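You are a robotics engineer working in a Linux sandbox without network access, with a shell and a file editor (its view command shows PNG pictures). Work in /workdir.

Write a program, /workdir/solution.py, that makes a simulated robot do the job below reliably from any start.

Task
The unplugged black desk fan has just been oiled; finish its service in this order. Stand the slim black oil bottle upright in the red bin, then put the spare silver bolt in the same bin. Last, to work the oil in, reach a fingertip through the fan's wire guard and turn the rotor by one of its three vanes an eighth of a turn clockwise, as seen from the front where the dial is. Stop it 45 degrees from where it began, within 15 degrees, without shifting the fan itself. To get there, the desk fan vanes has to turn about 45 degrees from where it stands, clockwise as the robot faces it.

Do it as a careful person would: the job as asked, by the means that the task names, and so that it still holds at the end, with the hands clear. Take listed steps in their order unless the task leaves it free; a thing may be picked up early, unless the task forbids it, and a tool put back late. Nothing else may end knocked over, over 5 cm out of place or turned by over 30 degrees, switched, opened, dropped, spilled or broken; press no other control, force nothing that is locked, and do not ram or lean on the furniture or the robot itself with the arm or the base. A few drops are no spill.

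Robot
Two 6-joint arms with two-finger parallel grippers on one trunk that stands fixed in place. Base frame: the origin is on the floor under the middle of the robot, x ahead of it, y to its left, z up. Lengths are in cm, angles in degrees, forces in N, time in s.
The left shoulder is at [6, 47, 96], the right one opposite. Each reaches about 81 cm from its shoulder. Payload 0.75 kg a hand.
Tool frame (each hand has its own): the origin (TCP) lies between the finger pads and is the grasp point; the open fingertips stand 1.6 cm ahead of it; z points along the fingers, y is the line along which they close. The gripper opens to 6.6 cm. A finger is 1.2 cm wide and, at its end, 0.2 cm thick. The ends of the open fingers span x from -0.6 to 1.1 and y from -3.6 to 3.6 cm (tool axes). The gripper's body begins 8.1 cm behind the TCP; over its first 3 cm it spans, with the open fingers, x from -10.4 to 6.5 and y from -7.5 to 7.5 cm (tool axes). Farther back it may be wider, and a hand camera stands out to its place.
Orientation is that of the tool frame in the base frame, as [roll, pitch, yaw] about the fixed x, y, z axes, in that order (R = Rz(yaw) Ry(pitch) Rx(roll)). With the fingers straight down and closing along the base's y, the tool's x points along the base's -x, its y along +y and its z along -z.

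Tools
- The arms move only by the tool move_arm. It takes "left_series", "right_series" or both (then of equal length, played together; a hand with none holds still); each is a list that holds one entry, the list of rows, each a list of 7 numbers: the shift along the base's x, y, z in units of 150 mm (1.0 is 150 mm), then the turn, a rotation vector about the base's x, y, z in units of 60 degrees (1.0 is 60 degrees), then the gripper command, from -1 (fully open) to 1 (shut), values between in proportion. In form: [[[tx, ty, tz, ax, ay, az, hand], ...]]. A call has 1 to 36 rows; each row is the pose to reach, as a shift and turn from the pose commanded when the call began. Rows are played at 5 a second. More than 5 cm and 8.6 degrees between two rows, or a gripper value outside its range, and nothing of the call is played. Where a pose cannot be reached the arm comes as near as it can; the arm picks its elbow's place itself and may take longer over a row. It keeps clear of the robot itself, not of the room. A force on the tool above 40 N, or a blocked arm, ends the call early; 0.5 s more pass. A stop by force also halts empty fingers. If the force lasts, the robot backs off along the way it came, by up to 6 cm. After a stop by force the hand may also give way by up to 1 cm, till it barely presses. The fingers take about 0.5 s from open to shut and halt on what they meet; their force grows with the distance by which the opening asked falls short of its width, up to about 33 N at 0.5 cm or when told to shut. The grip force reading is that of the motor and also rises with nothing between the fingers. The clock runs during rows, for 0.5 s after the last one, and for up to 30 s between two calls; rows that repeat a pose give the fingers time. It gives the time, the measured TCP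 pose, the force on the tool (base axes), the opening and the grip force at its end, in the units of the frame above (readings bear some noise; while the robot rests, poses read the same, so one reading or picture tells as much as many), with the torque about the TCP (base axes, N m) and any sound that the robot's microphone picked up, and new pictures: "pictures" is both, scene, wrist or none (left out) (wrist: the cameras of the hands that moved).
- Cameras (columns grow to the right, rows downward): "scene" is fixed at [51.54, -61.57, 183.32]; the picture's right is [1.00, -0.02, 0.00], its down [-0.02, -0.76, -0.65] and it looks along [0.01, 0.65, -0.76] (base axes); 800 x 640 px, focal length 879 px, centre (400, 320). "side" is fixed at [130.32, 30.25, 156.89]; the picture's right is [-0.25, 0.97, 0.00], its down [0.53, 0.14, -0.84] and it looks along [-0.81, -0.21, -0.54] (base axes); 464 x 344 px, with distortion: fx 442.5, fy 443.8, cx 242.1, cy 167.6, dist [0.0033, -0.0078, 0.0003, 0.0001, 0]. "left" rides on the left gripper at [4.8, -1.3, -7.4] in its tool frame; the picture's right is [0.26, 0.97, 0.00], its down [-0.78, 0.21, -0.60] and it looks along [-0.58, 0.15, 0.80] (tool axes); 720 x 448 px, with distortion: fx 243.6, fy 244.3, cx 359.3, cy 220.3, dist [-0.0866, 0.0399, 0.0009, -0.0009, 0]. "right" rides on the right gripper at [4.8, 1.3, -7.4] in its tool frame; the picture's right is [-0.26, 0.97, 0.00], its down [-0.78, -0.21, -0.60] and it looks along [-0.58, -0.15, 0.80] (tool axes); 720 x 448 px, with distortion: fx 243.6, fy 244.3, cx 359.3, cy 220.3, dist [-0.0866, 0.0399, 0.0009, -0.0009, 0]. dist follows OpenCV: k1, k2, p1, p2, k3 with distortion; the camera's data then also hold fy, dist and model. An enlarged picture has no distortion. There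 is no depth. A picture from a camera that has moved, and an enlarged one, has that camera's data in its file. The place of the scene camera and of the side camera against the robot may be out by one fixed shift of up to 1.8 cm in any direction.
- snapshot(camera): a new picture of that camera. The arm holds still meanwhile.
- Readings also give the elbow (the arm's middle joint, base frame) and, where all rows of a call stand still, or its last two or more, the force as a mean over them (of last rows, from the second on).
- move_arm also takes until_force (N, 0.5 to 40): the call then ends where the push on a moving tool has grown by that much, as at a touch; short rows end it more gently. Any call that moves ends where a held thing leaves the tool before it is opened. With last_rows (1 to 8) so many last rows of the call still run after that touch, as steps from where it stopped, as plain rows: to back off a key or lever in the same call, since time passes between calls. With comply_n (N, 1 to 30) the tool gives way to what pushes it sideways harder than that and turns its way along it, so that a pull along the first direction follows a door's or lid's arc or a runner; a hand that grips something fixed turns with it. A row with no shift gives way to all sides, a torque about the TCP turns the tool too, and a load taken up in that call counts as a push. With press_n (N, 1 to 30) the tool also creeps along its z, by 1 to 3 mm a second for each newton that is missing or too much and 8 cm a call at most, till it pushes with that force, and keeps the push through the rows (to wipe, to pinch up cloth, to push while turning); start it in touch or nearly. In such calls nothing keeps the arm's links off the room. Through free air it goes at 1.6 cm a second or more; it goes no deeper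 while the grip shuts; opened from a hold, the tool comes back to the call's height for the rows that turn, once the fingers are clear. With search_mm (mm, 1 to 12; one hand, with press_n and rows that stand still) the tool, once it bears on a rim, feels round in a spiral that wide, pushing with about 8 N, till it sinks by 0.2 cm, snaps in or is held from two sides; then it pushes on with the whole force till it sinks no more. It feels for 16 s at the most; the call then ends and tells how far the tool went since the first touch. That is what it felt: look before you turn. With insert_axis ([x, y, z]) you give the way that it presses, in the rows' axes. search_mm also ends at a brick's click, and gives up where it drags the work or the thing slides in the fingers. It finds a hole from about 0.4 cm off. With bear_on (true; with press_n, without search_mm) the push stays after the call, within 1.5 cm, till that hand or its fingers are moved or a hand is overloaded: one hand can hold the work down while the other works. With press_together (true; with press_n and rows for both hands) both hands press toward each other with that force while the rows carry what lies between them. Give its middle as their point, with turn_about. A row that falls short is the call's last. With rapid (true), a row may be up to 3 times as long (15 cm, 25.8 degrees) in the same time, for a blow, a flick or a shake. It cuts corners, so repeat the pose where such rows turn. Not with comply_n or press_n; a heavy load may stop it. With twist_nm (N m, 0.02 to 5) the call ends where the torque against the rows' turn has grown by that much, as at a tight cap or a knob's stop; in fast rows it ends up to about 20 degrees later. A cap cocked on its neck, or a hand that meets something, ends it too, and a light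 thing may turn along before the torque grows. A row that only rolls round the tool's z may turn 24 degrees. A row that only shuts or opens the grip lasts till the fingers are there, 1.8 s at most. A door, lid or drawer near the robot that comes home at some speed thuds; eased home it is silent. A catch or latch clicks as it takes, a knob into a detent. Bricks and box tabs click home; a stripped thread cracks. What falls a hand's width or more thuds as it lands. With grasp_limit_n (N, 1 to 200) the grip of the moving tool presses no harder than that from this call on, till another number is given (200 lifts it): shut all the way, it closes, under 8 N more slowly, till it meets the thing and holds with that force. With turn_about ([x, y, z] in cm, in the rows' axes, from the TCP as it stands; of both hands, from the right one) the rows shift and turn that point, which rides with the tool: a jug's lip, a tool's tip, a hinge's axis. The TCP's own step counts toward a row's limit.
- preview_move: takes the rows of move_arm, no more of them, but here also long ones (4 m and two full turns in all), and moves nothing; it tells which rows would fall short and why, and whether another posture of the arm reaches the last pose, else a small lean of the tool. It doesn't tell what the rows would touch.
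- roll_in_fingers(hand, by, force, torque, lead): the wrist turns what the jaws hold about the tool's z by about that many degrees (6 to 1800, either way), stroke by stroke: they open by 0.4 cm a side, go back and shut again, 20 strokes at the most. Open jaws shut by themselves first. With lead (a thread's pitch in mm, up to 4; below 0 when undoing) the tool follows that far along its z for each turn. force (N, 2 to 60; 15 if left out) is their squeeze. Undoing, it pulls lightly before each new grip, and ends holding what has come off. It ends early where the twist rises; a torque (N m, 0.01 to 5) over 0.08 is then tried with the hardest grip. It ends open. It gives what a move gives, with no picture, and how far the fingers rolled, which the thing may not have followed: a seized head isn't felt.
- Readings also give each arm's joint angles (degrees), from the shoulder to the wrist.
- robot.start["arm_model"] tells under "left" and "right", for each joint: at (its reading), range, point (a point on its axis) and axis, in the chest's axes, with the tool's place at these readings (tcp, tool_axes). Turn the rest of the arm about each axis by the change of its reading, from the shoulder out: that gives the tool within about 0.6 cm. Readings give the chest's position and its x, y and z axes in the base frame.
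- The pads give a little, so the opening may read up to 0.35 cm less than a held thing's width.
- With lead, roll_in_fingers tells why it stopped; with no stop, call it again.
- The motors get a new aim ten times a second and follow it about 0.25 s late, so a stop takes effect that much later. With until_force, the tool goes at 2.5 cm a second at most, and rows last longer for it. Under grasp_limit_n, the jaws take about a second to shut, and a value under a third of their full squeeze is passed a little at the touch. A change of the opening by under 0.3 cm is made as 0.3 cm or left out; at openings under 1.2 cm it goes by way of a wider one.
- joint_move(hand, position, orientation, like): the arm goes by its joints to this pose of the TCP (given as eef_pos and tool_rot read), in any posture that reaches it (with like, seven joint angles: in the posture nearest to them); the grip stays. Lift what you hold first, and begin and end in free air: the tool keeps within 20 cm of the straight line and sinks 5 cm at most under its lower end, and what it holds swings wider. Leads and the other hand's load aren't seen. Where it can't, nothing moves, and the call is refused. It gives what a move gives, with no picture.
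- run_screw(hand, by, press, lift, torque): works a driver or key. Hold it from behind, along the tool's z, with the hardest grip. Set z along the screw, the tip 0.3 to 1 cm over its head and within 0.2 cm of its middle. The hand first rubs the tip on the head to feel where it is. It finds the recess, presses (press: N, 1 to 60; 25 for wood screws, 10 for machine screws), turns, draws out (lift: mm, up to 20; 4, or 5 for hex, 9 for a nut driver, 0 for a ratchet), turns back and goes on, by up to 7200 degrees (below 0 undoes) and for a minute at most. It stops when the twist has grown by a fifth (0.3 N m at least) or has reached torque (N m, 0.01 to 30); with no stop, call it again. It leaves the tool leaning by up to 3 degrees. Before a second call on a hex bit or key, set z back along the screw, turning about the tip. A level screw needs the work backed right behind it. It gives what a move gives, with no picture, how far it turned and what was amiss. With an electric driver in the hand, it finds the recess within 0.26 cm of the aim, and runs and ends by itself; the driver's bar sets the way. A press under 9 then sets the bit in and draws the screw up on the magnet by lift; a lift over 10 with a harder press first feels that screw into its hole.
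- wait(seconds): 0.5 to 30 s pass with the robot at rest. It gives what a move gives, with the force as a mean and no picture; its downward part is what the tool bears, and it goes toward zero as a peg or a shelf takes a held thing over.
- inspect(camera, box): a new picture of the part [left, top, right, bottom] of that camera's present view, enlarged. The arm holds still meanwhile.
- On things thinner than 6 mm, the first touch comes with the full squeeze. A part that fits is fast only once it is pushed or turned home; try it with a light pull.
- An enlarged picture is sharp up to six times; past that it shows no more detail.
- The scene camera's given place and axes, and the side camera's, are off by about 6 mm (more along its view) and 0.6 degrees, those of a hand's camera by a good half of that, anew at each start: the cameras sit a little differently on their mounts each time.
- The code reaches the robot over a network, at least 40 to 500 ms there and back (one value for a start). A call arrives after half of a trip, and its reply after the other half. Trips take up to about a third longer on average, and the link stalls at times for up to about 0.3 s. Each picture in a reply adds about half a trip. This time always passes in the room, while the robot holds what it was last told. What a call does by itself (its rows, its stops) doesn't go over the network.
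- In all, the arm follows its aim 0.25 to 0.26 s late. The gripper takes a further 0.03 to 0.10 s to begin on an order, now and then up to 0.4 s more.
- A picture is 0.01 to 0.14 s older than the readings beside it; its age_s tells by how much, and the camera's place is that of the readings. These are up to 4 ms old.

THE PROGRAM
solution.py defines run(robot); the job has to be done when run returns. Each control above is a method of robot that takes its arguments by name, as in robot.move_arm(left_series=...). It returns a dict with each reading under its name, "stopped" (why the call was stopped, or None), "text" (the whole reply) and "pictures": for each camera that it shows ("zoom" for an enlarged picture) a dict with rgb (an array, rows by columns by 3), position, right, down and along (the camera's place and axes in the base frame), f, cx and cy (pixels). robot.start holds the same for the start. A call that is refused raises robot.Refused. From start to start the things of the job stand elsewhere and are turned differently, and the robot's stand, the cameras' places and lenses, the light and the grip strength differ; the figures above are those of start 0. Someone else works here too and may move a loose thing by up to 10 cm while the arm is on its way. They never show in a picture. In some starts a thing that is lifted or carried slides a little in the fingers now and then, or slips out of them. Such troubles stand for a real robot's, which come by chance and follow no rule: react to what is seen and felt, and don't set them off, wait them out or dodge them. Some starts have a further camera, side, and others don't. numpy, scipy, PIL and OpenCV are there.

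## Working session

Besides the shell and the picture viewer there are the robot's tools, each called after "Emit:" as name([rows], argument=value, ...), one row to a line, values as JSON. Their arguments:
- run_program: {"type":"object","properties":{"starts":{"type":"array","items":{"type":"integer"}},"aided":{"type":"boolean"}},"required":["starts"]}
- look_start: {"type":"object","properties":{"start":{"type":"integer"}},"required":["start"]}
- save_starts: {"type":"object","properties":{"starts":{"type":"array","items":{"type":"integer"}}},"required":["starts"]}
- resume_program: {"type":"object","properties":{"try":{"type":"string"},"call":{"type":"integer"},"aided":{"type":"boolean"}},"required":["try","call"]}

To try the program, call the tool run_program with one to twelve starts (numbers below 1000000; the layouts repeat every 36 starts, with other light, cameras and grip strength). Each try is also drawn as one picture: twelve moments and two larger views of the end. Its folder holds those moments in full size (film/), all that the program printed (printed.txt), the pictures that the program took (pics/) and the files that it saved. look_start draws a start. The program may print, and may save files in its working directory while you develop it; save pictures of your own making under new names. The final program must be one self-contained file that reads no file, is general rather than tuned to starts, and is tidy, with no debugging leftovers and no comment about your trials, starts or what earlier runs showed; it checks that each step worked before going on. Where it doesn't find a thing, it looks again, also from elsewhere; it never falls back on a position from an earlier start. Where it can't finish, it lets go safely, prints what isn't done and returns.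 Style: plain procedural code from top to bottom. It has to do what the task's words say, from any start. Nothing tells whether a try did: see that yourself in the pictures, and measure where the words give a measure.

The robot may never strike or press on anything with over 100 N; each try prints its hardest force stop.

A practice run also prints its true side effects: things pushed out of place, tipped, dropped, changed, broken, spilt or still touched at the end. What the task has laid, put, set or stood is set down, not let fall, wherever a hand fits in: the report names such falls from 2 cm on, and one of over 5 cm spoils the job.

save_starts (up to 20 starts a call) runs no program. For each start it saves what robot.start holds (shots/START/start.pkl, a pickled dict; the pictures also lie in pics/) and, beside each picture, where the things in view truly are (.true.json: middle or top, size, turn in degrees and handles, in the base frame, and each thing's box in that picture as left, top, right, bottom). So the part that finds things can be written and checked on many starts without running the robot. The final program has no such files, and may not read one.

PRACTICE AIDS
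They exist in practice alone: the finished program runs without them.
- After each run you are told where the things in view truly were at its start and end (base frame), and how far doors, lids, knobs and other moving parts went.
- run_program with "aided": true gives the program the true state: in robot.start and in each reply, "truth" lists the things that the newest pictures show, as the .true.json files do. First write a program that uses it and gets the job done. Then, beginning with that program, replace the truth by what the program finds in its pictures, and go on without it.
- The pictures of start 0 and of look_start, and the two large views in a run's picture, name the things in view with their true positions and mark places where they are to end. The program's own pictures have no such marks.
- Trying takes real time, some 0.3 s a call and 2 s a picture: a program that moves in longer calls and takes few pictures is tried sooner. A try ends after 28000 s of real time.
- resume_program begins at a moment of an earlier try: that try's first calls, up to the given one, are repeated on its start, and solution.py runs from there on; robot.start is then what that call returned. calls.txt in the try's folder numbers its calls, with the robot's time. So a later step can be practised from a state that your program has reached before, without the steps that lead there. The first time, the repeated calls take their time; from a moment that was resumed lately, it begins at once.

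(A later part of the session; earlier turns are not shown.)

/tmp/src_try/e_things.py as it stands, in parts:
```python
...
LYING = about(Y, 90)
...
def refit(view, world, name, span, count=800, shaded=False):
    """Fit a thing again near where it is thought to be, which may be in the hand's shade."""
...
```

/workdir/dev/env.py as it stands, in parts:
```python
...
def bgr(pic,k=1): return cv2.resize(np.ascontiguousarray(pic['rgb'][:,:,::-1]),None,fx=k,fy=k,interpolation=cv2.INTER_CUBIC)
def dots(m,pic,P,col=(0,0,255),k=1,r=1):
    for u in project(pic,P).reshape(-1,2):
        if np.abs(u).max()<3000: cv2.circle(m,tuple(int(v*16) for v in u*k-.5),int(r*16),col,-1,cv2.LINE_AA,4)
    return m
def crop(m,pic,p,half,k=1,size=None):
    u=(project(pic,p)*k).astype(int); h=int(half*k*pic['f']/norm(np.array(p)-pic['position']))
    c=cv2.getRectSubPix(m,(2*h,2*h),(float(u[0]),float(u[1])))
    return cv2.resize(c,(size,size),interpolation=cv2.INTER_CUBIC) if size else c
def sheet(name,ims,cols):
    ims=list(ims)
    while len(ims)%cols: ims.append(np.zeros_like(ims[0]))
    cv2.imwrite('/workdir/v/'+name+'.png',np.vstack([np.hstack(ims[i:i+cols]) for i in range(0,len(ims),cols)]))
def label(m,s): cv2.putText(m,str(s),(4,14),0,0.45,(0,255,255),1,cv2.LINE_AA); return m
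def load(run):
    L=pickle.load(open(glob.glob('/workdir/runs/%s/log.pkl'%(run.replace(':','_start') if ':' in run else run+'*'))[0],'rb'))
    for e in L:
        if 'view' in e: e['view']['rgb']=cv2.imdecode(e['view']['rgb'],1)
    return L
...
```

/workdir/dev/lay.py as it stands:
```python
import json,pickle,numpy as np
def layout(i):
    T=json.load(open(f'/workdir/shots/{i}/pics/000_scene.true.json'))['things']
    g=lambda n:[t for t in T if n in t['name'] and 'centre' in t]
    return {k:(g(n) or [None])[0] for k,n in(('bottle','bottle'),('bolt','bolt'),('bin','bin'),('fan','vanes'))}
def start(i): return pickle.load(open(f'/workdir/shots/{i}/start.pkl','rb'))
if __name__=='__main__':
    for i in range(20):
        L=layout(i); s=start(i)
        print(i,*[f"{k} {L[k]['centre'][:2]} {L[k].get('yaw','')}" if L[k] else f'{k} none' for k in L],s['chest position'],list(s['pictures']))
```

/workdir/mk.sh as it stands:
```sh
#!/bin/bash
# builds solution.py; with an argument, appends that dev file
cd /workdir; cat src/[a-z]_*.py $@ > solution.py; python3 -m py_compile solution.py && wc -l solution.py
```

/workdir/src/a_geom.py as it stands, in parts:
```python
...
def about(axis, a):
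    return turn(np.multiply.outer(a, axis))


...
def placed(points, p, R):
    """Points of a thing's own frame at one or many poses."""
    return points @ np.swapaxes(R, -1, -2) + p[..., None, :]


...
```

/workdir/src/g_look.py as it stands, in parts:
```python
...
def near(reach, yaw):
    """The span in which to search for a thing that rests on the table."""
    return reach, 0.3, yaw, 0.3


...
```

Emit:
run_program(starts=[5448,5485,5522,5559,5596,5670,5781,5818,5929,6040,6151,6299], aided=false)

```text
start 5448: the program ran to its end; ended at 859 s after 313 calls; force stops 0; side effects: none; picture: runs/055_start5448/film.png
truly, at the start (base frame, cm): sealed contact oil bottle middle [55.4, 0.5, 91.5], turned 179.0 degrees; rework bin top [63.1, 19.5, 85.3], turned 169.0 degrees; bolt middle [52.5, -29.7, 85.9], turned 3.0 degrees; rework bin middle [63.1, 19.5, 88.0], turned 169.0 degrees; desk fan vanes middle [69.3, -20.0, 111.5], turned to -0.0 degrees (shut 0.0, open 180.0)
truly, at the end (base frame, cm): sealed contact oil bottle middle [65.2, 21.7, 91.8], turned -137.0 degrees; rework bin top [63.0, 19.4, 85.3], turned 169.0 degrees; bolt middle [60.3, 14.9, 85.9], turned 5.0 degrees; rework bin middle [63.0, 19.4, 88.0], turned 169.0 degrees; desk fan vanes middle [69.4, -20.0, 111.5], turned to 40.3 degrees (shut 0.0, open 180.0); desk fan speed dial middle [66.5, -20.0, 89.7], turned to 0.0 degrees (shut 0.0, open 120.0); desk fan middle [73.5, -20.0, 104.9], turned -90.0 degrees
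truly, parts that move: desk fan vanes turns from 0 (shut) to 180 (open) degrees: -0 at the start, -0 to 40.3 on the way, 40.3 at the end; desk fan speed dial turns from 0 (shut) to 120 (open) degrees: 0 at the start, 0 to 0 on the way, 0 at the end; insulation tester power switch turns from -7 (shut) to 7 (open) degrees: -7 at the start, -7 to -7 on the way, -7 at the end; programming jig power switch turns from -7 (shut) to 7 (open) degrees: -7 at the start, -7 to -7 on the way, -7 at the end; programming jig flash key slides from 0 (shut) to 3 (open) mm: -0 at the start, -0 to -0 on the way, -0 at the end; programming jig test key slides from 0 (shut) to 3 (open) mm: -0 at the start, -0 to -0 on the way, -0 at the end; insulation tester voltage dial turns from -70 (shut) to 70 (open) degrees: -70 at the start, -70 to -70 on the way, -70 at the end; programming jig clamp turns from 0 (shut) to 80 (open) degrees: -0 at the start, -0 to -0 on the way, -0 at the end
Done: bottle and bolt are in the bin, and the rotor has turned by 40 degrees.

start 5485: the program ran to its end; ended at 577 s after 210 calls; force stops 0; side effects: none; picture: runs/055_start5485/film.png
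truly, at the start (base frame, cm): sealed contact oil bottle middle [51.5, -7.0, 91.5], turned 177.0 degrees; rework bin top [61.1, 4.6, 85.3], turned -78.0 degrees; bolt middle [56.2, -14.5, 85.9], turned -83.0 degrees; rework bin middle [61.1, 4.6, 88.0], turned -78.0 degrees; desk fan vanes middle [69.3, -20.0, 111.5], turned to -0.0 degrees (shut 0.0, open 180.0)
truly, at the end (base frame, cm): sealed contact oil bottle middle [64.6, 5.4, 91.8], turned 164.0 degrees; rework bin top [61.2, 4.5, 85.3], turned -77.0 degrees; bolt middle [58.9, 3.1, 86.2], turned 10.0 degrees; rework bin middle [61.2, 4.5, 88.0], turned -77.0 degrees; desk fan vanes middle [69.4, -20.0, 111.5], turned to 43.7 degrees (shut 0.0, open 180.0); desk fan speed dial middle [66.5, -20.1, 89.7], turned to 0.0 degrees (shut 0.0, open 120.0); desk fan middle [73.5, -20.0, 104.9], turned -90.0 degrees
truly, parts that move: desk fan vanes turns from 0 (shut) to 180 (open) degrees: -0 at the start, -0 to 43.7 on the way, 43.7 at the end; desk fan speed dial turns from 0 (shut) to 120 (open) degrees: 0 at the start, 0 to 0 on the way, 0 at the end; insulation tester power switch turns from -7 (shut) to 7 (open) degrees: -7 at the start, -7 to -7 on the way, -7 at the end; programming jig power switch turns from -7 (shut) to 7 (open) degrees: -7 at the start, -7 to -7 on the way, -7 at the end; programming jig flash key slides from 0 (shut) to 3 (open) mm: -0 at the start, -0 to -0 on the way, -0 at the end; programming jig test key slides from 0 (shut) to 3 (open) mm: -0 at the start, -0 to -0 on the way, -0 at the end; programming jig clamp turns from 0 (shut) to 80 (open) degrees: -0 at the start, -0 to -0 on the way, -0 at the end; insulation tester hood turns from 0 (shut) to 80 (open) degrees: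 -0 at the start, -0 to -0 on the way, -0 at the end
Done: bottle and bolt are in the bin, and the rotor has turned by 43 degrees.

start 5522: the program ran to its end; ended at 611 s after 238 calls; force stops 0; side effects: none; picture: runs/055_start5522/film.png
truly, at the start (base frame, cm): sealed contact oil bottle middle [51.1, -1.6, 91.5], turned 160.0 degrees; rework bin top [66.0, 9.0, 85.3], turned -87.0 degrees; bolt middle [52.8, -14.4, 85.9], turned 82.0 degrees; rework bin middle [66.0, 9.0, 88.0], turned -87.0 degrees; desk fan vanes middle [69.3, -20.0, 111.5], turned to -0.0 degrees (shut 0.0, open 180.0)
truly, at the end (base frame, cm): sealed contact oil bottle middle [69.9, 11.1, 91.8], turned -169.0 degrees; rework bin top [66.0, 9.0, 85.3], turned -87.0 degrees; bolt middle [64.1, 7.7, 86.2], turned 5.0 degrees; rework bin middle [66.0, 9.0, 88.0], turned -87.0 degrees; desk fan vanes middle [69.3, -20.0, 111.5], turned to 45.7 degrees (shut 0.0, open 180.0); desk fan speed dial middle [66.5, -20.0, 89.7], turned to 0.0 degrees (shut 0.0, open 120.0); desk fan middle [73.5, -20.0, 104.9], turned -90.0 degrees
truly, parts that move: desk fan vanes turns from 0 (shut) to 180 (open) degrees: -0 at the start, -0 to 45.7 on the way, 45.7 at the end; desk fan speed dial turns from 0 (shut) to 120 (open) degrees: 0 at the start, 0 to 0 on the way, 0 at the end; insulation tester power switch turns from -7 (shut) to 7 (open) degrees: -7 at the start, -7 to -7 on the way, -7 at the end; programming jig power switch turns from -7 (shut) to 7 (open) degrees: -7 at the start, -7 to -7 on the way, -7 at the end; programming jig flash key slides from 0 (shut) to 3 (open) mm: -0 at the start, -0 to -0 on the way, -0 at the end; programming jig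 clamp turns from 0 (shut) to 80 (open) degrees: -0 at the start, -0 to -0 on the way, -0 at the end; programming jig test key slides from 0 (shut) to 3 (open) mm: -0 at the start, -0 to -0 on the way, -0 at the end; insulation tester hood turns from 0 (shut) to 80 (open) degrees: -0 at the start, -0 to -0 on the way, -0 at the end
Done: bottle and bolt are in the bin, and the rotor has turned by 46 degrees.

start 5559: the program ran to its end; ended at 792 s after 298 calls; force stops 0; side effects: none; picture: runs/055_start5559/film.png
truly, at the start (base frame, cm): sealed contact oil bottle middle [57.6, -5.5, 91.5], turned 10.0 degrees; rework bin top [63.1, 14.7, 85.3], turned -177.0 degrees; bolt middle [51.5, -17.3, 85.9], turned 90.0 degrees; rework bin middle [63.1, 14.7, 88.0], turned -177.0 degrees; desk fan vanes middle [69.3, -15.0, 111.5], turned to -0.0 degrees (shut 0.0, open 180.0)
truly, at the end (base frame, cm): sealed contact oil bottle middle [66.6, 9.6, 91.8], turned 27.0 degrees; rework bin top [63.1, 14.8, 85.3], turned -177.0 degrees; bolt middle [65.5, 15.7, 86.1], turned -178.0 degrees; rework bin middle [63.1, 14.8, 88.0], turned -177.0 degrees; desk fan vanes middle [69.4, -15.1, 111.5], turned to 42.2 degrees (shut 0.0, open 180.0); desk fan speed dial middle [66.5, -15.1, 89.7], turned to 0.0 degrees (shut 0.0, open 120.0); desk fan middle [73.5, -15.0, 104.9], turned -90.0 degrees
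truly, parts that move: desk fan vanes turns from 0 (shut) to 180 (open) degrees: -0 at the start, -0 to 42.2 on the way, 42.2 at the end; desk fan speed dial turns from 0 (shut) to 120 (open) degrees: 0 at the start, 0 to 0 on the way, 0 at the end; insulation tester power switch turns from -7 (shut) to 7 (open) degrees: -7 at the start, -7 to -7 on the way, -7 at the end; programming jig power switch turns from -7 (shut) to 7 (open) degrees: -7 at the start, -7 to -7 on the way, -7 at the end; programming jig flash key slides from 0 (shut) to 3 (open) mm: -0 at the start, -0 to -0 on the way, -0 at the end; programming jig test key slides from 0 (shut) to 3 (open) mm: -0 at the start, -0 to -0 on the way, -0 at the end; programming jig clamp turns from 0 (shut) to 80 (open) degrees: -0 at the start, -0 to -0 on the way, -0 at the end; insulation tester hood turns from 0 (shut) to 80 (open) degrees: -0 at the start, -0 to -0 on the way, -0 at the end
Done: bottle and bolt are in the bin, and the rotor has turned by 41 degrees.

start 5596: the program ran to its end; ended at 700 s after 255 calls; force stops 0; side effects: none; picture: runs/055_start5596/film.png
truly, at the start (base frame, cm): sealed contact oil bottle middle [50.8, -6.1, 91.5], turned 0.0 degrees; rework bin top [65.1, 16.6, 85.3], turned -29.0 degrees; bolt middle [56.6, -27.2, 85.9], turned -70.0 degrees; rework bin middle [65.1, 16.6, 88.0], turned -29.0 degrees; desk fan vanes middle [69.3, -20.0, 111.5], turned to -0.0 degrees (shut 0.0, open 180.0)
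truly, at the end (base frame, cm): sealed contact oil bottle middle [70.2, 18.6, 91.8], turned 38.0 degrees; rework bin top [65.5, 16.4, 85.3], turned -29.0 degrees; bolt middle [66.2, 13.3, 86.2], turned -31.0 degrees; rework bin middle [65.5, 16.4, 88.0], turned -29.0 degrees; desk fan vanes middle [69.6, -20.3, 111.5], turned to 45.1 degrees (shut 0.0, open 180.0); desk fan speed dial middle [66.8, -20.4, 89.7], turned to 0.0 degrees (shut 0.0, open 120.0); desk fan middle [73.8, -20.2, 104.9], turned -88.0 degrees
truly, parts that move: desk fan vanes turns from 0 (shut) to 180 (open) degrees: -0 at the start, -0 to 45.1 on the way, 45.1 at the end; desk fan speed dial turns from 0 (shut) to 120 (open) degrees: 0 at the start, 0 to 0 on the way, 0 at the end; insulation tester power switch turns from -7 (shut) to 7 (open) degrees: -7 at the start, -7 to -7 on the way, -7 at the end; programming jig power switch turns from -7 (shut) to 7 (open) degrees: -7 at the start, -7 to -7 on the way, -7 at the end; programming jig flash key slides from 0 (shut) to 3 (open) mm: -0 at the start, -0 to -0 on the way, -0 at the end; programming jig test key slides from 0 (shut) to 3 (open) mm: -0 at the start, -0 to -0 on the way, -0 at the end; programming jig clamp turns from 0 (shut) to 80 (open) degrees: -0 at the start, -0 to -0 on the way, -0 at the end; insulation tester hood turns from 0 (shut) to 80 (open) degrees: -0 at the start, -0 to -0 on the way, -0 at the end
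Done: bottle and bolt are in the bin, and the rotor has turned by 45 degrees.

start 5670: the program ran to its end; ended at 650 s after 255 calls; force stops 0; side effects: none; picture: runs/055_start5670/film.png
truly, at the start (base frame, cm): sealed contact oil bottle middle [51.2, -1.3, 91.5], turned -74.0 degrees; rework bin top [59.1, 23.6, 85.3], turned 102.0 degrees; bolt middle [58.2, -8.0, 85.9], turned 28.0 degrees; rework bin middle [59.1, 23.6, 88.0], turned 102.0 degrees; desk fan vanes middle [69.3, -15.0, 111.5], turned to -0.0 degrees (shut 0.0, open 180.0)
truly, at the end (base frame, cm): sealed contact oil bottle middle [64.1, 23.6, 91.8], turned -20.0 degrees; rework bin top [59.1, 23.6, 85.3], turned 102.0 degrees; bolt middle [57.5, 23.4, 86.0], turned 8.0 degrees; rework bin middle [59.1, 23.6, 88.0], turned 102.0 degrees; desk fan vanes middle [69.4, -15.1, 111.5], turned to 40.7 degrees (shut 0.0, open 180.0); desk fan speed dial middle [66.6, -15.2, 89.7], turned to 0.0 degrees (shut 0.0, open 120.0); desk fan middle [73.6, -15.1, 104.9], turned -89.0 degrees
truly, parts that move: desk fan vanes turns from 0 (shut) to 180 (open) degrees: -0 at the start, -0 to 40.7 on the way, 40.7 at the end; desk fan speed dial turns from 0 (shut) to 120 (open) degrees: 0 at the start, 0 to 0 on the way, 0 at the end; insulation tester power switch turns from -7 (shut) to 7 (open) degrees: -7 at the start, -7 to -7 on the way, -7 at the end; programming jig power switch turns from -7 (shut) to 7 (open) degrees: -7 at the start, -7 to -7 on the way, -7 at the end; programming jig flash key slides from 0 (shut) to 3 (open) mm: -0 at the start, -0 to -0 on the way, -0 at the end; programming jig test key slides from 0 (shut) to 3 (open) mm: -0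 at the start, -0 to -0 on the way, -0 at the end; programming jig clamp turns from 0 (shut) to 80 (open) degrees: -0 at the start, -0 to -0 on the way, -0 at the end; insulation tester hood turns from 0 (shut) to 80 (open) degrees: -0 at the start, -0 to -0 on the way, -0 at the end
Done: bottle and bolt are in the bin, and the rotor has turned by 41 degrees.

start 5781: the program ran to its end; ended at 396 s after 138 calls; force stops 0; side effects: none; picture: runs/055_start5781/film.png
truly, at the start (base frame, cm): sealed contact oil bottle middle [56.7, -4.7, 91.5], turned 99.0 degrees; rework bin top [67.2, 7.1, 85.3], turned 93.0 degrees; bolt middle [57.2, -22.4, 85.9], turned -15.0 degrees; rework bin middle [67.2, 7.1, 88.0], turned 93.0 degrees; desk fan vanes middle [69.3, -20.0, 111.5], turned to -0.0 degrees (shut 0.0, open 180.0)
truly, at the end (base frame, cm): sealed contact oil bottle middle [66.2, 4.0, 91.8], turned 107.0 degrees; rework bin top [67.2, 7.1, 85.3], turned 93.0 degrees; bolt middle [57.2, -22.4, 85.9], turned -15.0 degrees; rework bin middle [67.2, 7.1, 88.0], turned 93.0 degrees; desk fan vanes middle [69.3, -20.0, 111.5], turned to 42.4 degrees (shut 0.0, open 180.0); desk fan speed dial middle [66.5, -20.0, 89.7], turned to 0.0 degrees (shut 0.0, open 120.0); desk fan middle [73.5, -20.0, 104.9], turned -90.0 degrees
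truly, parts that move: desk fan vanes turns from 0 (shut) to 180 (open) degrees: -0 at the start, -0 to 42.4 on the way, 42.4 at the end; desk fan speed dial turns from 0 (shut) to 120 (open) degrees: 0 at the start, 0 to 0 on the way, 0 at the end; insulation tester power switch turns from -7 (shut) to 7 (open) degrees: -7 at the start, -7 to -7 on the way, -7 at the end; programming jig power switch turns from -7 (shut) to 7 (open) degrees: -7 at the start, -7 to -7 on the way, -7 at the end; programming jig flash key slides from 0 (shut) to 3 (open) mm: -0 at the start, -0 to -0 on the way, -0 at the end; programming jig test key slides from 0 (shut) to 3 (open) mm: -0 at the start, -0 to -0 on the way, -0 at the end; programming jig clamp turns from 0 (shut) to 80 (open) degrees: -0 at the start, -0 to -0 on the way, -0 at the end; insulation tester hood turns from 0 (shut) to 80 (open) degrees: -0 at the start, -0 to -0 on the way, -0 at the end
Done: bottle and bolt are in the bin, and the rotor has turned by 42 degrees.

start 5818: the program ran to its end; ended at 994 s after 354 calls; force stops 0; side effects: none; picture: runs/055_start5818/film.png
truly, at the start (base frame, cm): sealed contact oil bottle middle [54.0, -5.0, 91.5], turned -33.0 degrees; rework bin top [58.2, 19.8, 85.3], turned 107.0 degrees; bolt middle [57.3, -25.6, 85.9], turned 114.0 degrees; rework bin middle [58.2, 19.8, 88.0], turned 107.0 degrees; desk fan vanes middle [69.3, -20.0, 111.5], turned to -0.0 degrees (shut 0.0, open 180.0)
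truly, at the end (base frame, cm): sealed contact oil bottle middle [63.7, 20.7, 91.8], turned 11.0 degrees; rework bin top [58.2, 19.8, 85.3], turned 107.0 degrees; bolt middle [58.6, 19.7, 86.0], turned 108.0 degrees; rework bin middle [58.2, 19.8, 88.0], turned 107.0 degrees; desk fan vanes middle [69.4, -20.1, 111.5], turned to 44.7 degrees (shut 0.0, open 180.0); desk fan speed dial middle [66.5, -20.1, 89.7], turned to 0.0 degrees (shut 0.0, open 120.0); desk fan middle [73.5, -20.0, 104.9], turned -90.0 degrees
truly, parts that move: desk fan vanes turns from 0 (shut) to 180 (open) degrees: -0 at the start, -0 to 44.7 on the way, 44.7 at the end; desk fan speed dial turns from 0 (shut) to 120 (open) degrees: 0 at the start, 0 to 0 on the way, 0 at the end; insulation tester power switch turns from -7 (shut) to 7 (open) degrees: -7 at the start, -7 to -7 on the way, -7 at the end; programming jig power switch turns from -7 (shut) to 7 (open) degrees: -7 at the start, -7 to -7 on the way, -7 at the end; programming jig flash key slides from 0 (shut) to 3 (open) mm: -0 at the start, -0 to -0 on the way, -0 at the end; programming jig test key slides from 0 (shut) to 3 (open) mm: -0 at the start, -0 to -0 on the way, -0 at the end; programming jig clamp turns from 0 (shut) to 80 (open) degrees: -0 at the start, -0 to -0 on the way, -0 at the end; insulation tester hood turns from 0 (shut) to 80 (open) degrees: -0 at the start, -0 to -0 on the way, -0 at the end
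Done: bottle and bolt are in the bin, and the rotor has turned by 44 degrees.

start 5929: the program ran to its end; ended at 610 s after 239 calls; force stops 0; side effects: none; picture: runs/055_start5929/film.png
truly, at the start (base frame, cm): sealed contact oil bottle middle [52.6, -2.7, 91.5], turned -110.0 degrees; rework bin top [61.2, 10.9, 85.3], turned 155.0 degrees; bolt middle [57.2, -11.2, 85.9], turned -152.0 degrees; rework bin middle [61.2, 10.9, 88.0], turned 155.0 degrees; desk fan vanes middle [69.3, -20.0, 111.5], turned to -0.0 degrees (shut 0.0, open 180.0)
truly, at the end (base frame, cm): sealed contact oil bottle middle [62.3, 4.9, 91.8], turned -104.0 degrees; rework bin top [61.2, 10.9, 85.3], turned 155.0 degrees; bolt middle [63.9, 13.1, 86.2], turned -28.0 degrees; rework bin middle [61.2, 10.9, 88.0], turned 155.0 degrees; desk fan vanes middle [69.4, -20.1, 111.5], turned to 43.2 degrees (shut 0.0, open 180.0); desk fan speed dial middle [66.5, -20.1, 89.7], turned to 0.0 degrees (shut 0.0, open 120.0); desk fan middle [73.6, -20.0, 104.9], turned -89.0 degrees
truly, parts that move: desk fan vanes turns from 0 (shut) to 180 (open) degrees: -0 at the start, -0 to 43.2 on the way, 43.2 at the end; desk fan speed dial turns from 0 (shut) to 120 (open) degrees: 0 at the start, 0 to 0 on the way, 0 at the end; insulation tester power switch turns from -7 (shut) to 7 (open) degrees: -7 at the start, -7 to -7 on the way, -7 at the end; programming jig power switch turns from -7 (shut) to 7 (open) degrees: -7 at the start, -7 to -7 on the way, -7 at the end; programming jig flash key slides from 0 (shut) to 3 (open) mm: -0 at the start, -0 to -0 on the way, -0 at the end; programming jig test key slides from 0 (shut) to 3 (open)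 mm: -0 at the start, -0 to -0 on the way, -0 at the end; insulation tester voltage dial turns from -70 (shut) to 70 (open) degrees: -70 at the start, -70 to -70 on the way, -70 at the end; programming jig clamp turns from 0 (shut) to 80 (open) degrees: -0 at the start, -0 to -0 on the way, -0 at the end
Done: bottle and bolt are in the bin, and the rotor has turned by 43 degrees.

start 6040: the program ran to its end; ended at 1226 s after 405 calls; force stops 0; side effects: none; picture: runs/055_start6040/film.png
truly, at the start (base frame, cm): sealed contact oil bottle middle [55.7, -5.1, 91.5], turned 56.0 degrees; rework bin top [61.2, 20.4, 85.3], turned -131.0 degrees; bolt middle [54.6, -28.7, 85.9], turned -42.0 degrees; rework bin middle [61.2, 20.4, 88.0], turned -131.0 degrees; desk fan vanes middle [69.3, -20.0, 111.5], turned to -0.0 degrees (shut 0.0, open 180.0)
truly, at the end (base frame, cm): sealed contact oil bottle middle [66.6, 17.3, 91.8], turned -96.0 degrees; rework bin top [61.6, 20.6, 85.3], turned -132.0 degrees; bolt middle [62.4, 21.6, 86.2], turned -2.0 degrees; rework bin middle [61.6, 20.6, 88.0], turned -132.0 degrees; desk fan vanes middle [69.4, -20.1, 111.5], turned to 43.2 degrees (shut 0.0, open 180.0); desk fan speed dial middle [66.5, -20.1, 89.7], turned to 0.0 degrees (shut 0.0, open 120.0); desk fan middle [73.5, -20.0, 104.9], turned -90.0 degrees
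truly, parts that move: desk fan vanes turns from 0 (shut) to 180 (open) degrees: -0 at the start, -0 to 43.2 on the way, 43.2 at the end; desk fan speed dial turns from 0 (shut) to 120 (open) degrees: 0 at the start, 0 to 0 on the way, 0 at the end; programming jig power switch turns from -7 (shut) to 7 (open) degrees: -7 at the start, -7 to -7 on the way, -7 at the end; programming jig flash key slides from 0 (shut) to 3 (open) mm: -0 at the start, -0 to -0 on the way, -0 at the end; programming jig test key slides from 0 (shut) to 3 (open) mm: -0 at the start, -0 to -0 on the way, -0 at the end; insulation tester power switch turns from -7 (shut) to 7 (open) degrees: -7 at the start, -7 to -7 on the way, -7 at the end; programming jig clamp turns from 0 (shut) to 80 (open) degrees: -0 at the start, -0 to -0 on the way, -0 at the end; insulation tester hood turns from 0 (shut) to 80 (open) degrees: -0 at the start, -0 to -0 on the way, -0 at the end
Done: bottle and bolt are in the bin, and the rotor has turned by 42 degrees.

start 6151: the program ran to its end; ended at 557 s after 203 calls; force stops 0; side effects: none; picture: runs/055_start6151/film.png
truly, at the start (base frame, cm): sealed contact oil bottle middle [50.8, 2.7, 91.5], turned 20.0 degrees; rework bin top [63.7, 12.2, 85.3], turned -159.0 degrees; bolt middle [57.4, -3.4, 85.9], turned 145.0 degrees; rework bin middle [63.7, 12.2, 88.0], turned -159.0 degrees; desk fan vanes middle [69.3, -15.0, 111.5], turned to -0.0 degrees (shut 0.0, open 180.0)
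truly, at the end (base frame, cm): sealed contact oil bottle middle [67.3, 8.0, 91.8], turned 45.0 degrees; rework bin top [63.7, 12.2, 85.3], turned -159.0 degrees; bolt middle [65.8, 14.7, 86.2], turned 131.0 degrees; rework bin middle [63.7, 12.2, 88.0], turned -159.0 degrees; desk fan vanes middle [69.4, -15.1, 111.5], turned to 41.8 degrees (shut 0.0, open 180.0); desk fan speed dial middle [66.5, -15.1, 89.7], turned to 0.0 degrees (shut 0.0, open 120.0); desk fan middle [73.6, -15.0, 104.9], turned -89.0 degrees
truly, parts that move: desk fan vanes turns from 0 (shut) to 180 (open) degrees: -0 at the start, -0 to 41.8 on the way, 41.8 at the end; desk fan speed dial turns from 0 (shut) to 120 (open) degrees: 0 at the start, 0 to 0 on the way, 0 at the end; insulation tester power switch turns from -7 (shut) to 7 (open) degrees: -7 at the start, -7 to -7 on the way, -7 at the end; programming jig power switch turns from -7 (shut) to 7 (open) degrees: -7 at the start, -7 to -7 on the way, -7 at the end; programming jig flash key slides from 0 (shut) to 3 (open) mm: -0 at the start, -0 to -0 on the way, -0 at the end; programming jig clamp turns from 0 (shut) to 80 (open) degrees: -0 at the start, -0 to -0 on the way, -0 at the end; programming jig test key slides from 0 (shut) to 3 (open) mm: -0 at the start, -0 to -0 on the way, -0 at the end; insulation tester hood turns from 0 (shut) to 80 (open) degrees: -0 at the start, -0 to -0 on the way, -0 at the end
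Done: bottle and bolt are in the bin, and the rotor has turned by 42 degrees.

start 6299: the program ran to its end; ended at 654 s after 243 calls; force stops 0; side effects: none; picture: runs/055_start6299/film.png
truly, at the start (base frame, cm): sealed contact oil bottle middle [52.0, -4.7, 91.5], turned 174.0 degrees; rework bin top [63.6, 17.7, 85.3], turned -74.0 degrees; bolt middle [58.2, -25.4, 85.9], turned -121.0 degrees; rework bin middle [63.6, 17.7, 88.0], turned -74.0 degrees; desk fan vanes middle [69.3, -15.0, 111.5], turned to -0.0 degrees (shut 0.0, open 180.0)
truly, at the end (base frame, cm): sealed contact oil bottle middle [69.2, 17.5, 91.8], turned -152.0 degrees; rework bin top [63.7, 17.8, 85.3], turned -74.0 degrees; bolt middle [63.6, 16.8, 86.0], turned -74.0 degrees; rework bin middle [63.7, 17.8, 88.0], turned -74.0 degrees; desk fan vanes middle [69.3, -15.0, 111.5], turned to 43.5 degrees (shut 0.0, open 180.0); desk fan speed dial middle [66.5, -15.0, 89.7], turned to 0.0 degrees (shut 0.0, open 120.0); desk fan middle [73.5, -15.0, 104.9], turned -90.0 degrees
truly, parts that move: desk fan vanes turns from 0 (shut) to 180 (open) degrees: -0 at the start, -0 to 43.5 on the way, 43.5 at the end; desk fan speed dial turns from 0 (shut) to 120 (open) degrees: 0 at the start, 0 to 0 on the way, 0 at the end; insulation tester power switch turns from -7 (shut) to 7 (open) degrees: -7 at the start, -7 to -7 on the way, -7 at the end; programming jig power switch turns from -7 (shut) to 7 (open) degrees: -7 at the start, -7 to -7 on the way, -7 at the end; programming jig flash key slides from 0 (shut) to 3 (open) mm: -0 at the start, -0 to -0 on the way, -0 at the end; programming jig test key slides from 0 (shut) to 3 (open)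 mm: -0 at the start, -0 to -0 on the way, -0 at the end; programming jig clamp turns from 0 (shut) to 80 (open) degrees: -0 at the start, -0 to -0 on the way, -0 at the end; insulation tester voltage dial turns from -70 (shut) to 70 (open) degrees: -70 at the start, -70 to -70 on the way, -70 at the end
Done: bottle and bolt are in the bin, and the rotor has turned by 43 degrees.
```

```bash
cd /workdir; ls runs/055_start5781/pics | grep png | tr '\n' ' '; echo; cut -c1-110 runs/055_start5781/calls.txt | sed -n '1,3p;26,36p;78,95p'; cat runs/055_start5781/pics/$(ls runs/055_start5781/pics | grep json | sed -n 20p) | head -c 900; ls dev | tr '\n' ' '
```

```text
000_left.png 000_right.png 000_scene.png 000_side.png 003_left.png 006_left.png 010_left.png 013_left.png 016_left.png 021_right.png 024_right.png 027_right.png 031_right.png 034_right.png 038_left.png 040_right.png 041_scene.png 042_side.png 045_left.png 047_left.png 052_left.png 054_left.png 057_left.png 059_left.png 061_left.png 062_right.png 063_scene.png 064_side.png 085_left.png 099_left.png 106_left.png 107_right.png 108_scene.png 109_side.png 112_right.png 115_right.png 118_right.png 120_right.png 122_right.png 124_right.png 126_right.png 128_right.png 130_right.png 132_right.png 135_right.png 137_right.png 139_right.png 141_right.png 143_right.png 145_right.png 147_right.png 150_right.png 152_right.png 154_right.png 156_right.png 162_right.png 
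1 14.0 s move_arm
2 14.8 s move_arm
3 22.5 s move_arm
26 156.6 s move_arm
27 157.5 s move_arm
28 157.7 s snapshot
29 157.8 s snapshot
30 193.7 s move_arm
31 194.5 s move_arm
32 196.8 s move_arm
33 197.6 s move_arm
34 200.0 s move_arm
35 201.4 s move_arm
36 205.4 s move_arm
78 263.3 s move_arm
79 264.1 s move_arm
80 264.9 s move_arm
81 265.8 s move_arm
82 268.1 s move_arm
83 269.9 s move_arm
84 271.7 s move_arm
85 280.6 s move_arm
86 282.0 s move_arm
87 282.8 s move_arm
88 283.7 s move_arm
89 283.8 s snapshot
90 284.0 s snapshot
91 317.2 s move_arm
92 318.0 s move_arm
93 329.3 s move_arm
94 331.6 s move_arm
95 332.4 s move_arm
{"position": [43.59, 0.7, 92.91], "right": [0.2902, 0.9217, -0.2575], "down": [-0.1032, 0.2977, 0.9491], "along": [0.9514, -0.2488, 0.1815], "f": 243.6, "cx": 359.3, "cy": 220.3, "fy": 244.3, "dist": [-0.0866, 0.0399, 0.0009, -0.0009, 0], "model": "radial", "age_s": 0.037}b1.py b2.py b3.py c1.py c2.py e1.py e10.py e11.py e12.py e2.py e3.py e4.py e5.py e6.py e7.py e8.py e9.py ed.py env.py ev.py f4.py f5.py fake.py fan1.py fan2.py fan3.py fanX.pkl fanX3.pkl fing.pkl fing1.py fing2.py g1.py g2.py h1.py h10.py h11.py h12.py h13.py h14.py h2.py h3.py h4.py h5.py h6.py h7.py h8.py h9.py k1.py k2.py k3.py k4.py k5.py k6.py k7.py l1.py l2.py l3.py lay.py lib0.py lint.py look.py look2.py models.py p1.py p2.py plot.py q1.py q2.py q3.py r1.py r2.py r3.py r4.py r5.py rot.py s1.py s2.py s21.py s22.py s23.py s24.py s25.py s3.py s30.py s31.py shape.py sim.py sv.py t1.py t2.py t3.py t4.py t40.py t41.py t42.py t43.py t44.pkl t44.py t45.py t46.py t47.py t48.py t5.py t6.py t7.py t8.py trace.py tri.py u1.py u2.py v1.py v2.py v3.py vane1.py vis0.py w1.py w2.py w3.py w4.py w5.py x13.py x14.py x15.py x16.py x17.py x30.py x31.py x32.py xlib.py y1.py y2.py y3.py y4.py z1.py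 z2.py z3.py z4.py 
```

View /workdir/runs/055_start5781/film.png

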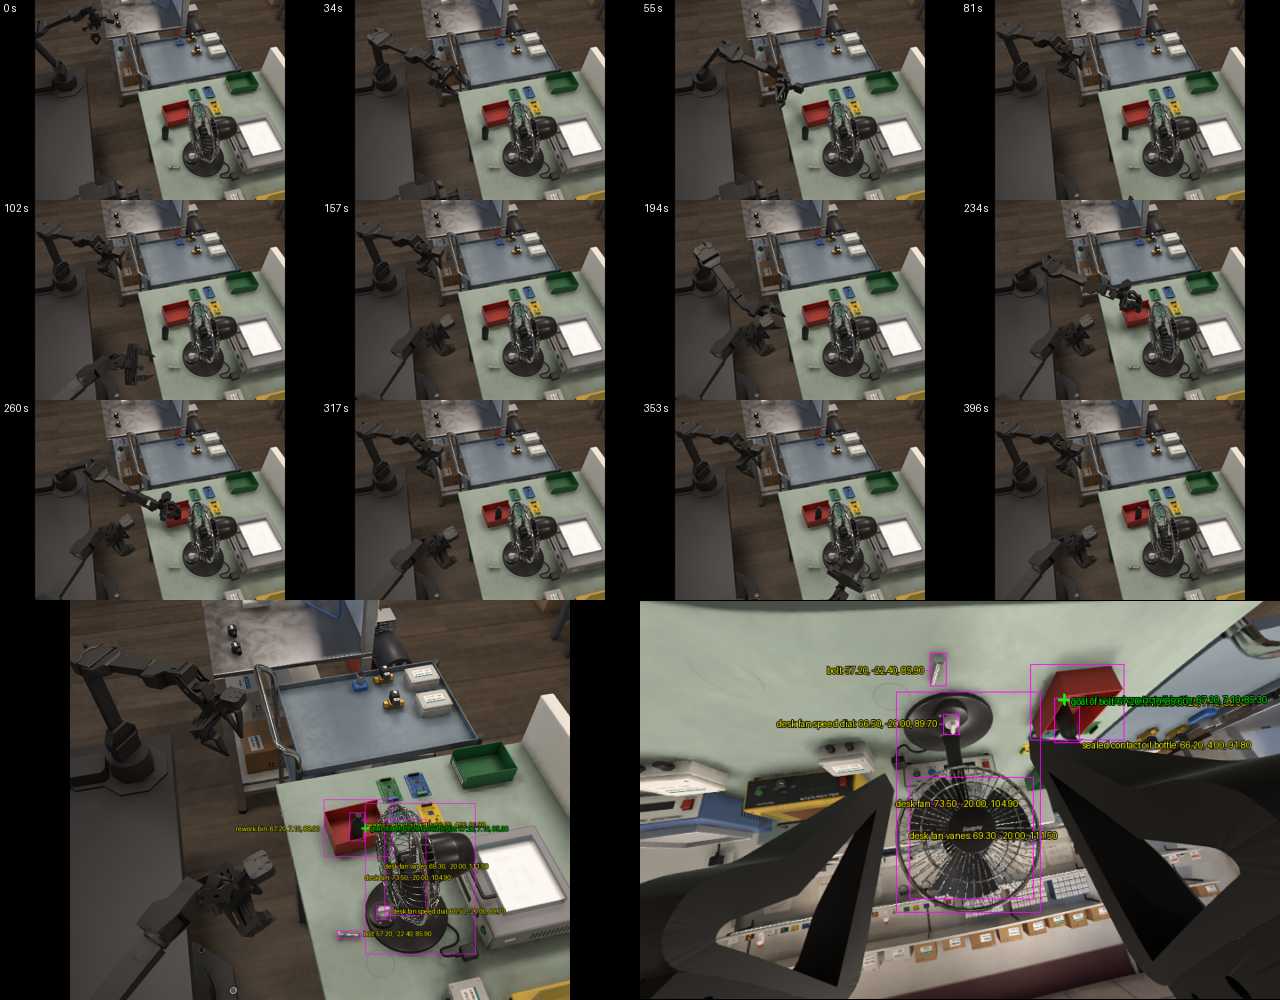

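```bash
cd /workdir; cat > dev/stop_rotor.py <<'EOF'


def turn_rotor(*a): return 0
EOF
./mk.sh dev/stop_rotor.py dev/trace.py
```

```text
1586 solution.py
```

Emit:
run_program(starts=[5781], aided=true)

```text
start 5781: the program ran to its end; ended at 267 s after 90 calls; force stops 0; side effects: none; picture: runs/056_start5781/film.png
truly, at the start (base frame, cm): sealed contact oil bottle middle [56.7, -4.7, 91.5], turned 99.0 degrees; rework bin top [67.2, 7.1, 85.3], turned 93.0 degrees; bolt middle [57.2, -22.4, 85.9], turned -15.0 degrees; rework bin middle [67.2, 7.1, 88.0], turned 93.0 degrees; desk fan vanes middle [69.3, -20.0, 111.5], turned to -0.0 degrees (shut 0.0, open 180.0)
truly, at the end (base frame, cm): sealed contact oil bottle middle [69.4, 9.2, 91.8], turned 80.0 degrees; rework bin top [67.2, 7.1, 85.3], turned 94.0 degrees; bolt middle [57.2, -22.4, 85.9], turned -15.0 degrees; rework bin middle [67.2, 7.1, 88.0], turned 94.0 degrees; desk fan vanes middle [69.3, -20.0, 111.5], turned to -0.0 degrees (shut 0.0, open 180.0); desk fan speed dial middle [66.5, -20.0, 89.7], turned to 0.0 degrees (shut 0.0, open 120.0); desk fan middle [73.5, -20.0, 104.9], turned -90.0 degrees
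truly, parts that move: desk fan vanes turns from 0 (shut) to 180 (open) degrees: -0 at the start, -0 to -0 on the way, -0 at the end; desk fan speed dial turns from 0 (shut) to 120 (open) degrees: 0 at the start, 0 to 0 on the way, 0 at the end; insulation tester power switch turns from -7 (shut) to 7 (open) degrees: -7 at the start, -7 to -7 on the way, -7 at the end; programming jig power switch turns from -7 (shut) to 7 (open) degrees: -7 at the start, -7 to -7 on the way, -7 at the end; programming jig flash key slides from 0 (shut) to 3 (open) mm: -0 at the start, -0 to -0 on the way, -0 at the end; programming jig test key slides from 0 (shut) to 3 (open) mm: -0 at the start, -0 to -0 on the way, -0 at the end; programming jig clamp turns from 0 (shut) to 80 (open) degrees: -0 at the start, -0 to -0 on the way, -0 at the end
Done: bottle and bolt are in the bin, and the rotor has turned by 0 degrees.
wall 664 cpu 135 pics 30
```

```bash
cd /workdir; grep -E "find|PICK|PUT" runs/056_start5781/trace.txt | cut -c1-170; cp old/solution_053.py solution.py
```

```text
[0 0s]  find bin [64.1  5.9 85. ] d[-3.1 -1.2  0. ] yaw 95  0.40 0.63
[0 0s]  find foot [ 69.9 -21.3  85. ] d[-3.  -1.3  0. ]   0.14 0.20
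[0 0s]  find bottle [53.5 -6.  91.5] d[-3.2 -1.3  0. ] yaw 0  0.30 0.33
[0 0s]  find bolt [69.9  5.3 85.8] d[12.7 27.7 -0.1] yaw -107  0.36 -0.17
[29 149s]  find bin [67.5  6.9 85. ] d[ 0.3 -0.2  0. ] yaw 93  0.55 0.33 0.39 0.63
[29 149s]  find foot [ 73.  -20.2  85. ] d[ 0.1 -0.2  0. ]   0.11 0.18 0.14 0.20
[29 149s]  find bottle [56.9 -4.8 91.5] d[ 0.2 -0.1  0. ] yaw -1  0.08 0.33 0.30 0.33
[29 149s]  find bolt [73.3  6.4 85.8] d[16.1 28.8 -0.1] yaw -107  -0.20 -0.08 0.38 -0.16
[39 200s] PICK bottle left   (array([0.7, 0. , 0.1]), 'ax -152') w 3.35
[48 219s]  find bin [67.7  7.4 85. ] d[0.5 0.3 0. ] yaw 94  0.44 0.38 0.25
[84 255s] PUT bottle [69.3  9.2 92. ] w 5.24
[90 266s]  find bin [67.3  7.  85. ] d[ 0.1 -0.1  0. ] yaw 93  0.51 0.44 0.36 0.60
[90 266s]  find foot [ 72.9 -20.   85. ] d[-0. -0.  0.]   0.11 0.18 0.14 0.19
[90 266s]  find bottle [69.6  9.1 91.5] d[ 0.2 -0.1 -0.3] yaw -48  0.22 0.01 0.13 0.17
[90 266s]  find bolt [73.2  6.7 85.8] d[16.  29.1 -0.1] yaw -107  -0.08 -0.09 0.39 -0.07
```

```bash
cd /workdir; cat > dev/w6.py <<'EOF'
exec(open('/workdir/dev/env.py').read())
L=[e for e in load('056:5781') if e['tag']=='survey']
E=L[:4]; W=L[-1]['world']; print({k:v[0] for k,v in W.items()})
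ims=[]
true=(np.array([57.2,-22.4,85.85]),about(Z,165)@LYING); false=W['bolt']
w={k:W[k] for k in('bin','foot')}
for pose in (false,true):
    for e in E:
        v=e['view']; sc=[refit(v,{**w,'bolt':(pose[0],about(Z,f)@pose[1])},'bolt',near(3.5,25),3000) for f in (0,180)]
        p,s=max(sc,key=lambda a:a[1])
        m=bgr(v,4); dots(m,v,placed(np.outer([-2.9,2.9],Z),*p),k=4,r=3,col=(255,0,0))
        ims.append(label(crop(m,v,pose[0],8,4,330),'%s %.2f'%(v.get('name',e.get('hand')),s)))
sheet('w6',ims,4)
EOF
python3 dev/w6.py
```

```text
{'bin': array([67.53,  6.88, 85.  ]), 'foot': array([ 72.98, -20.15,  85.  ]), 'bolt': array([73.32,  6.37, 85.85]), 'bottle': array([69.26,  9.19, 92.05])}
```

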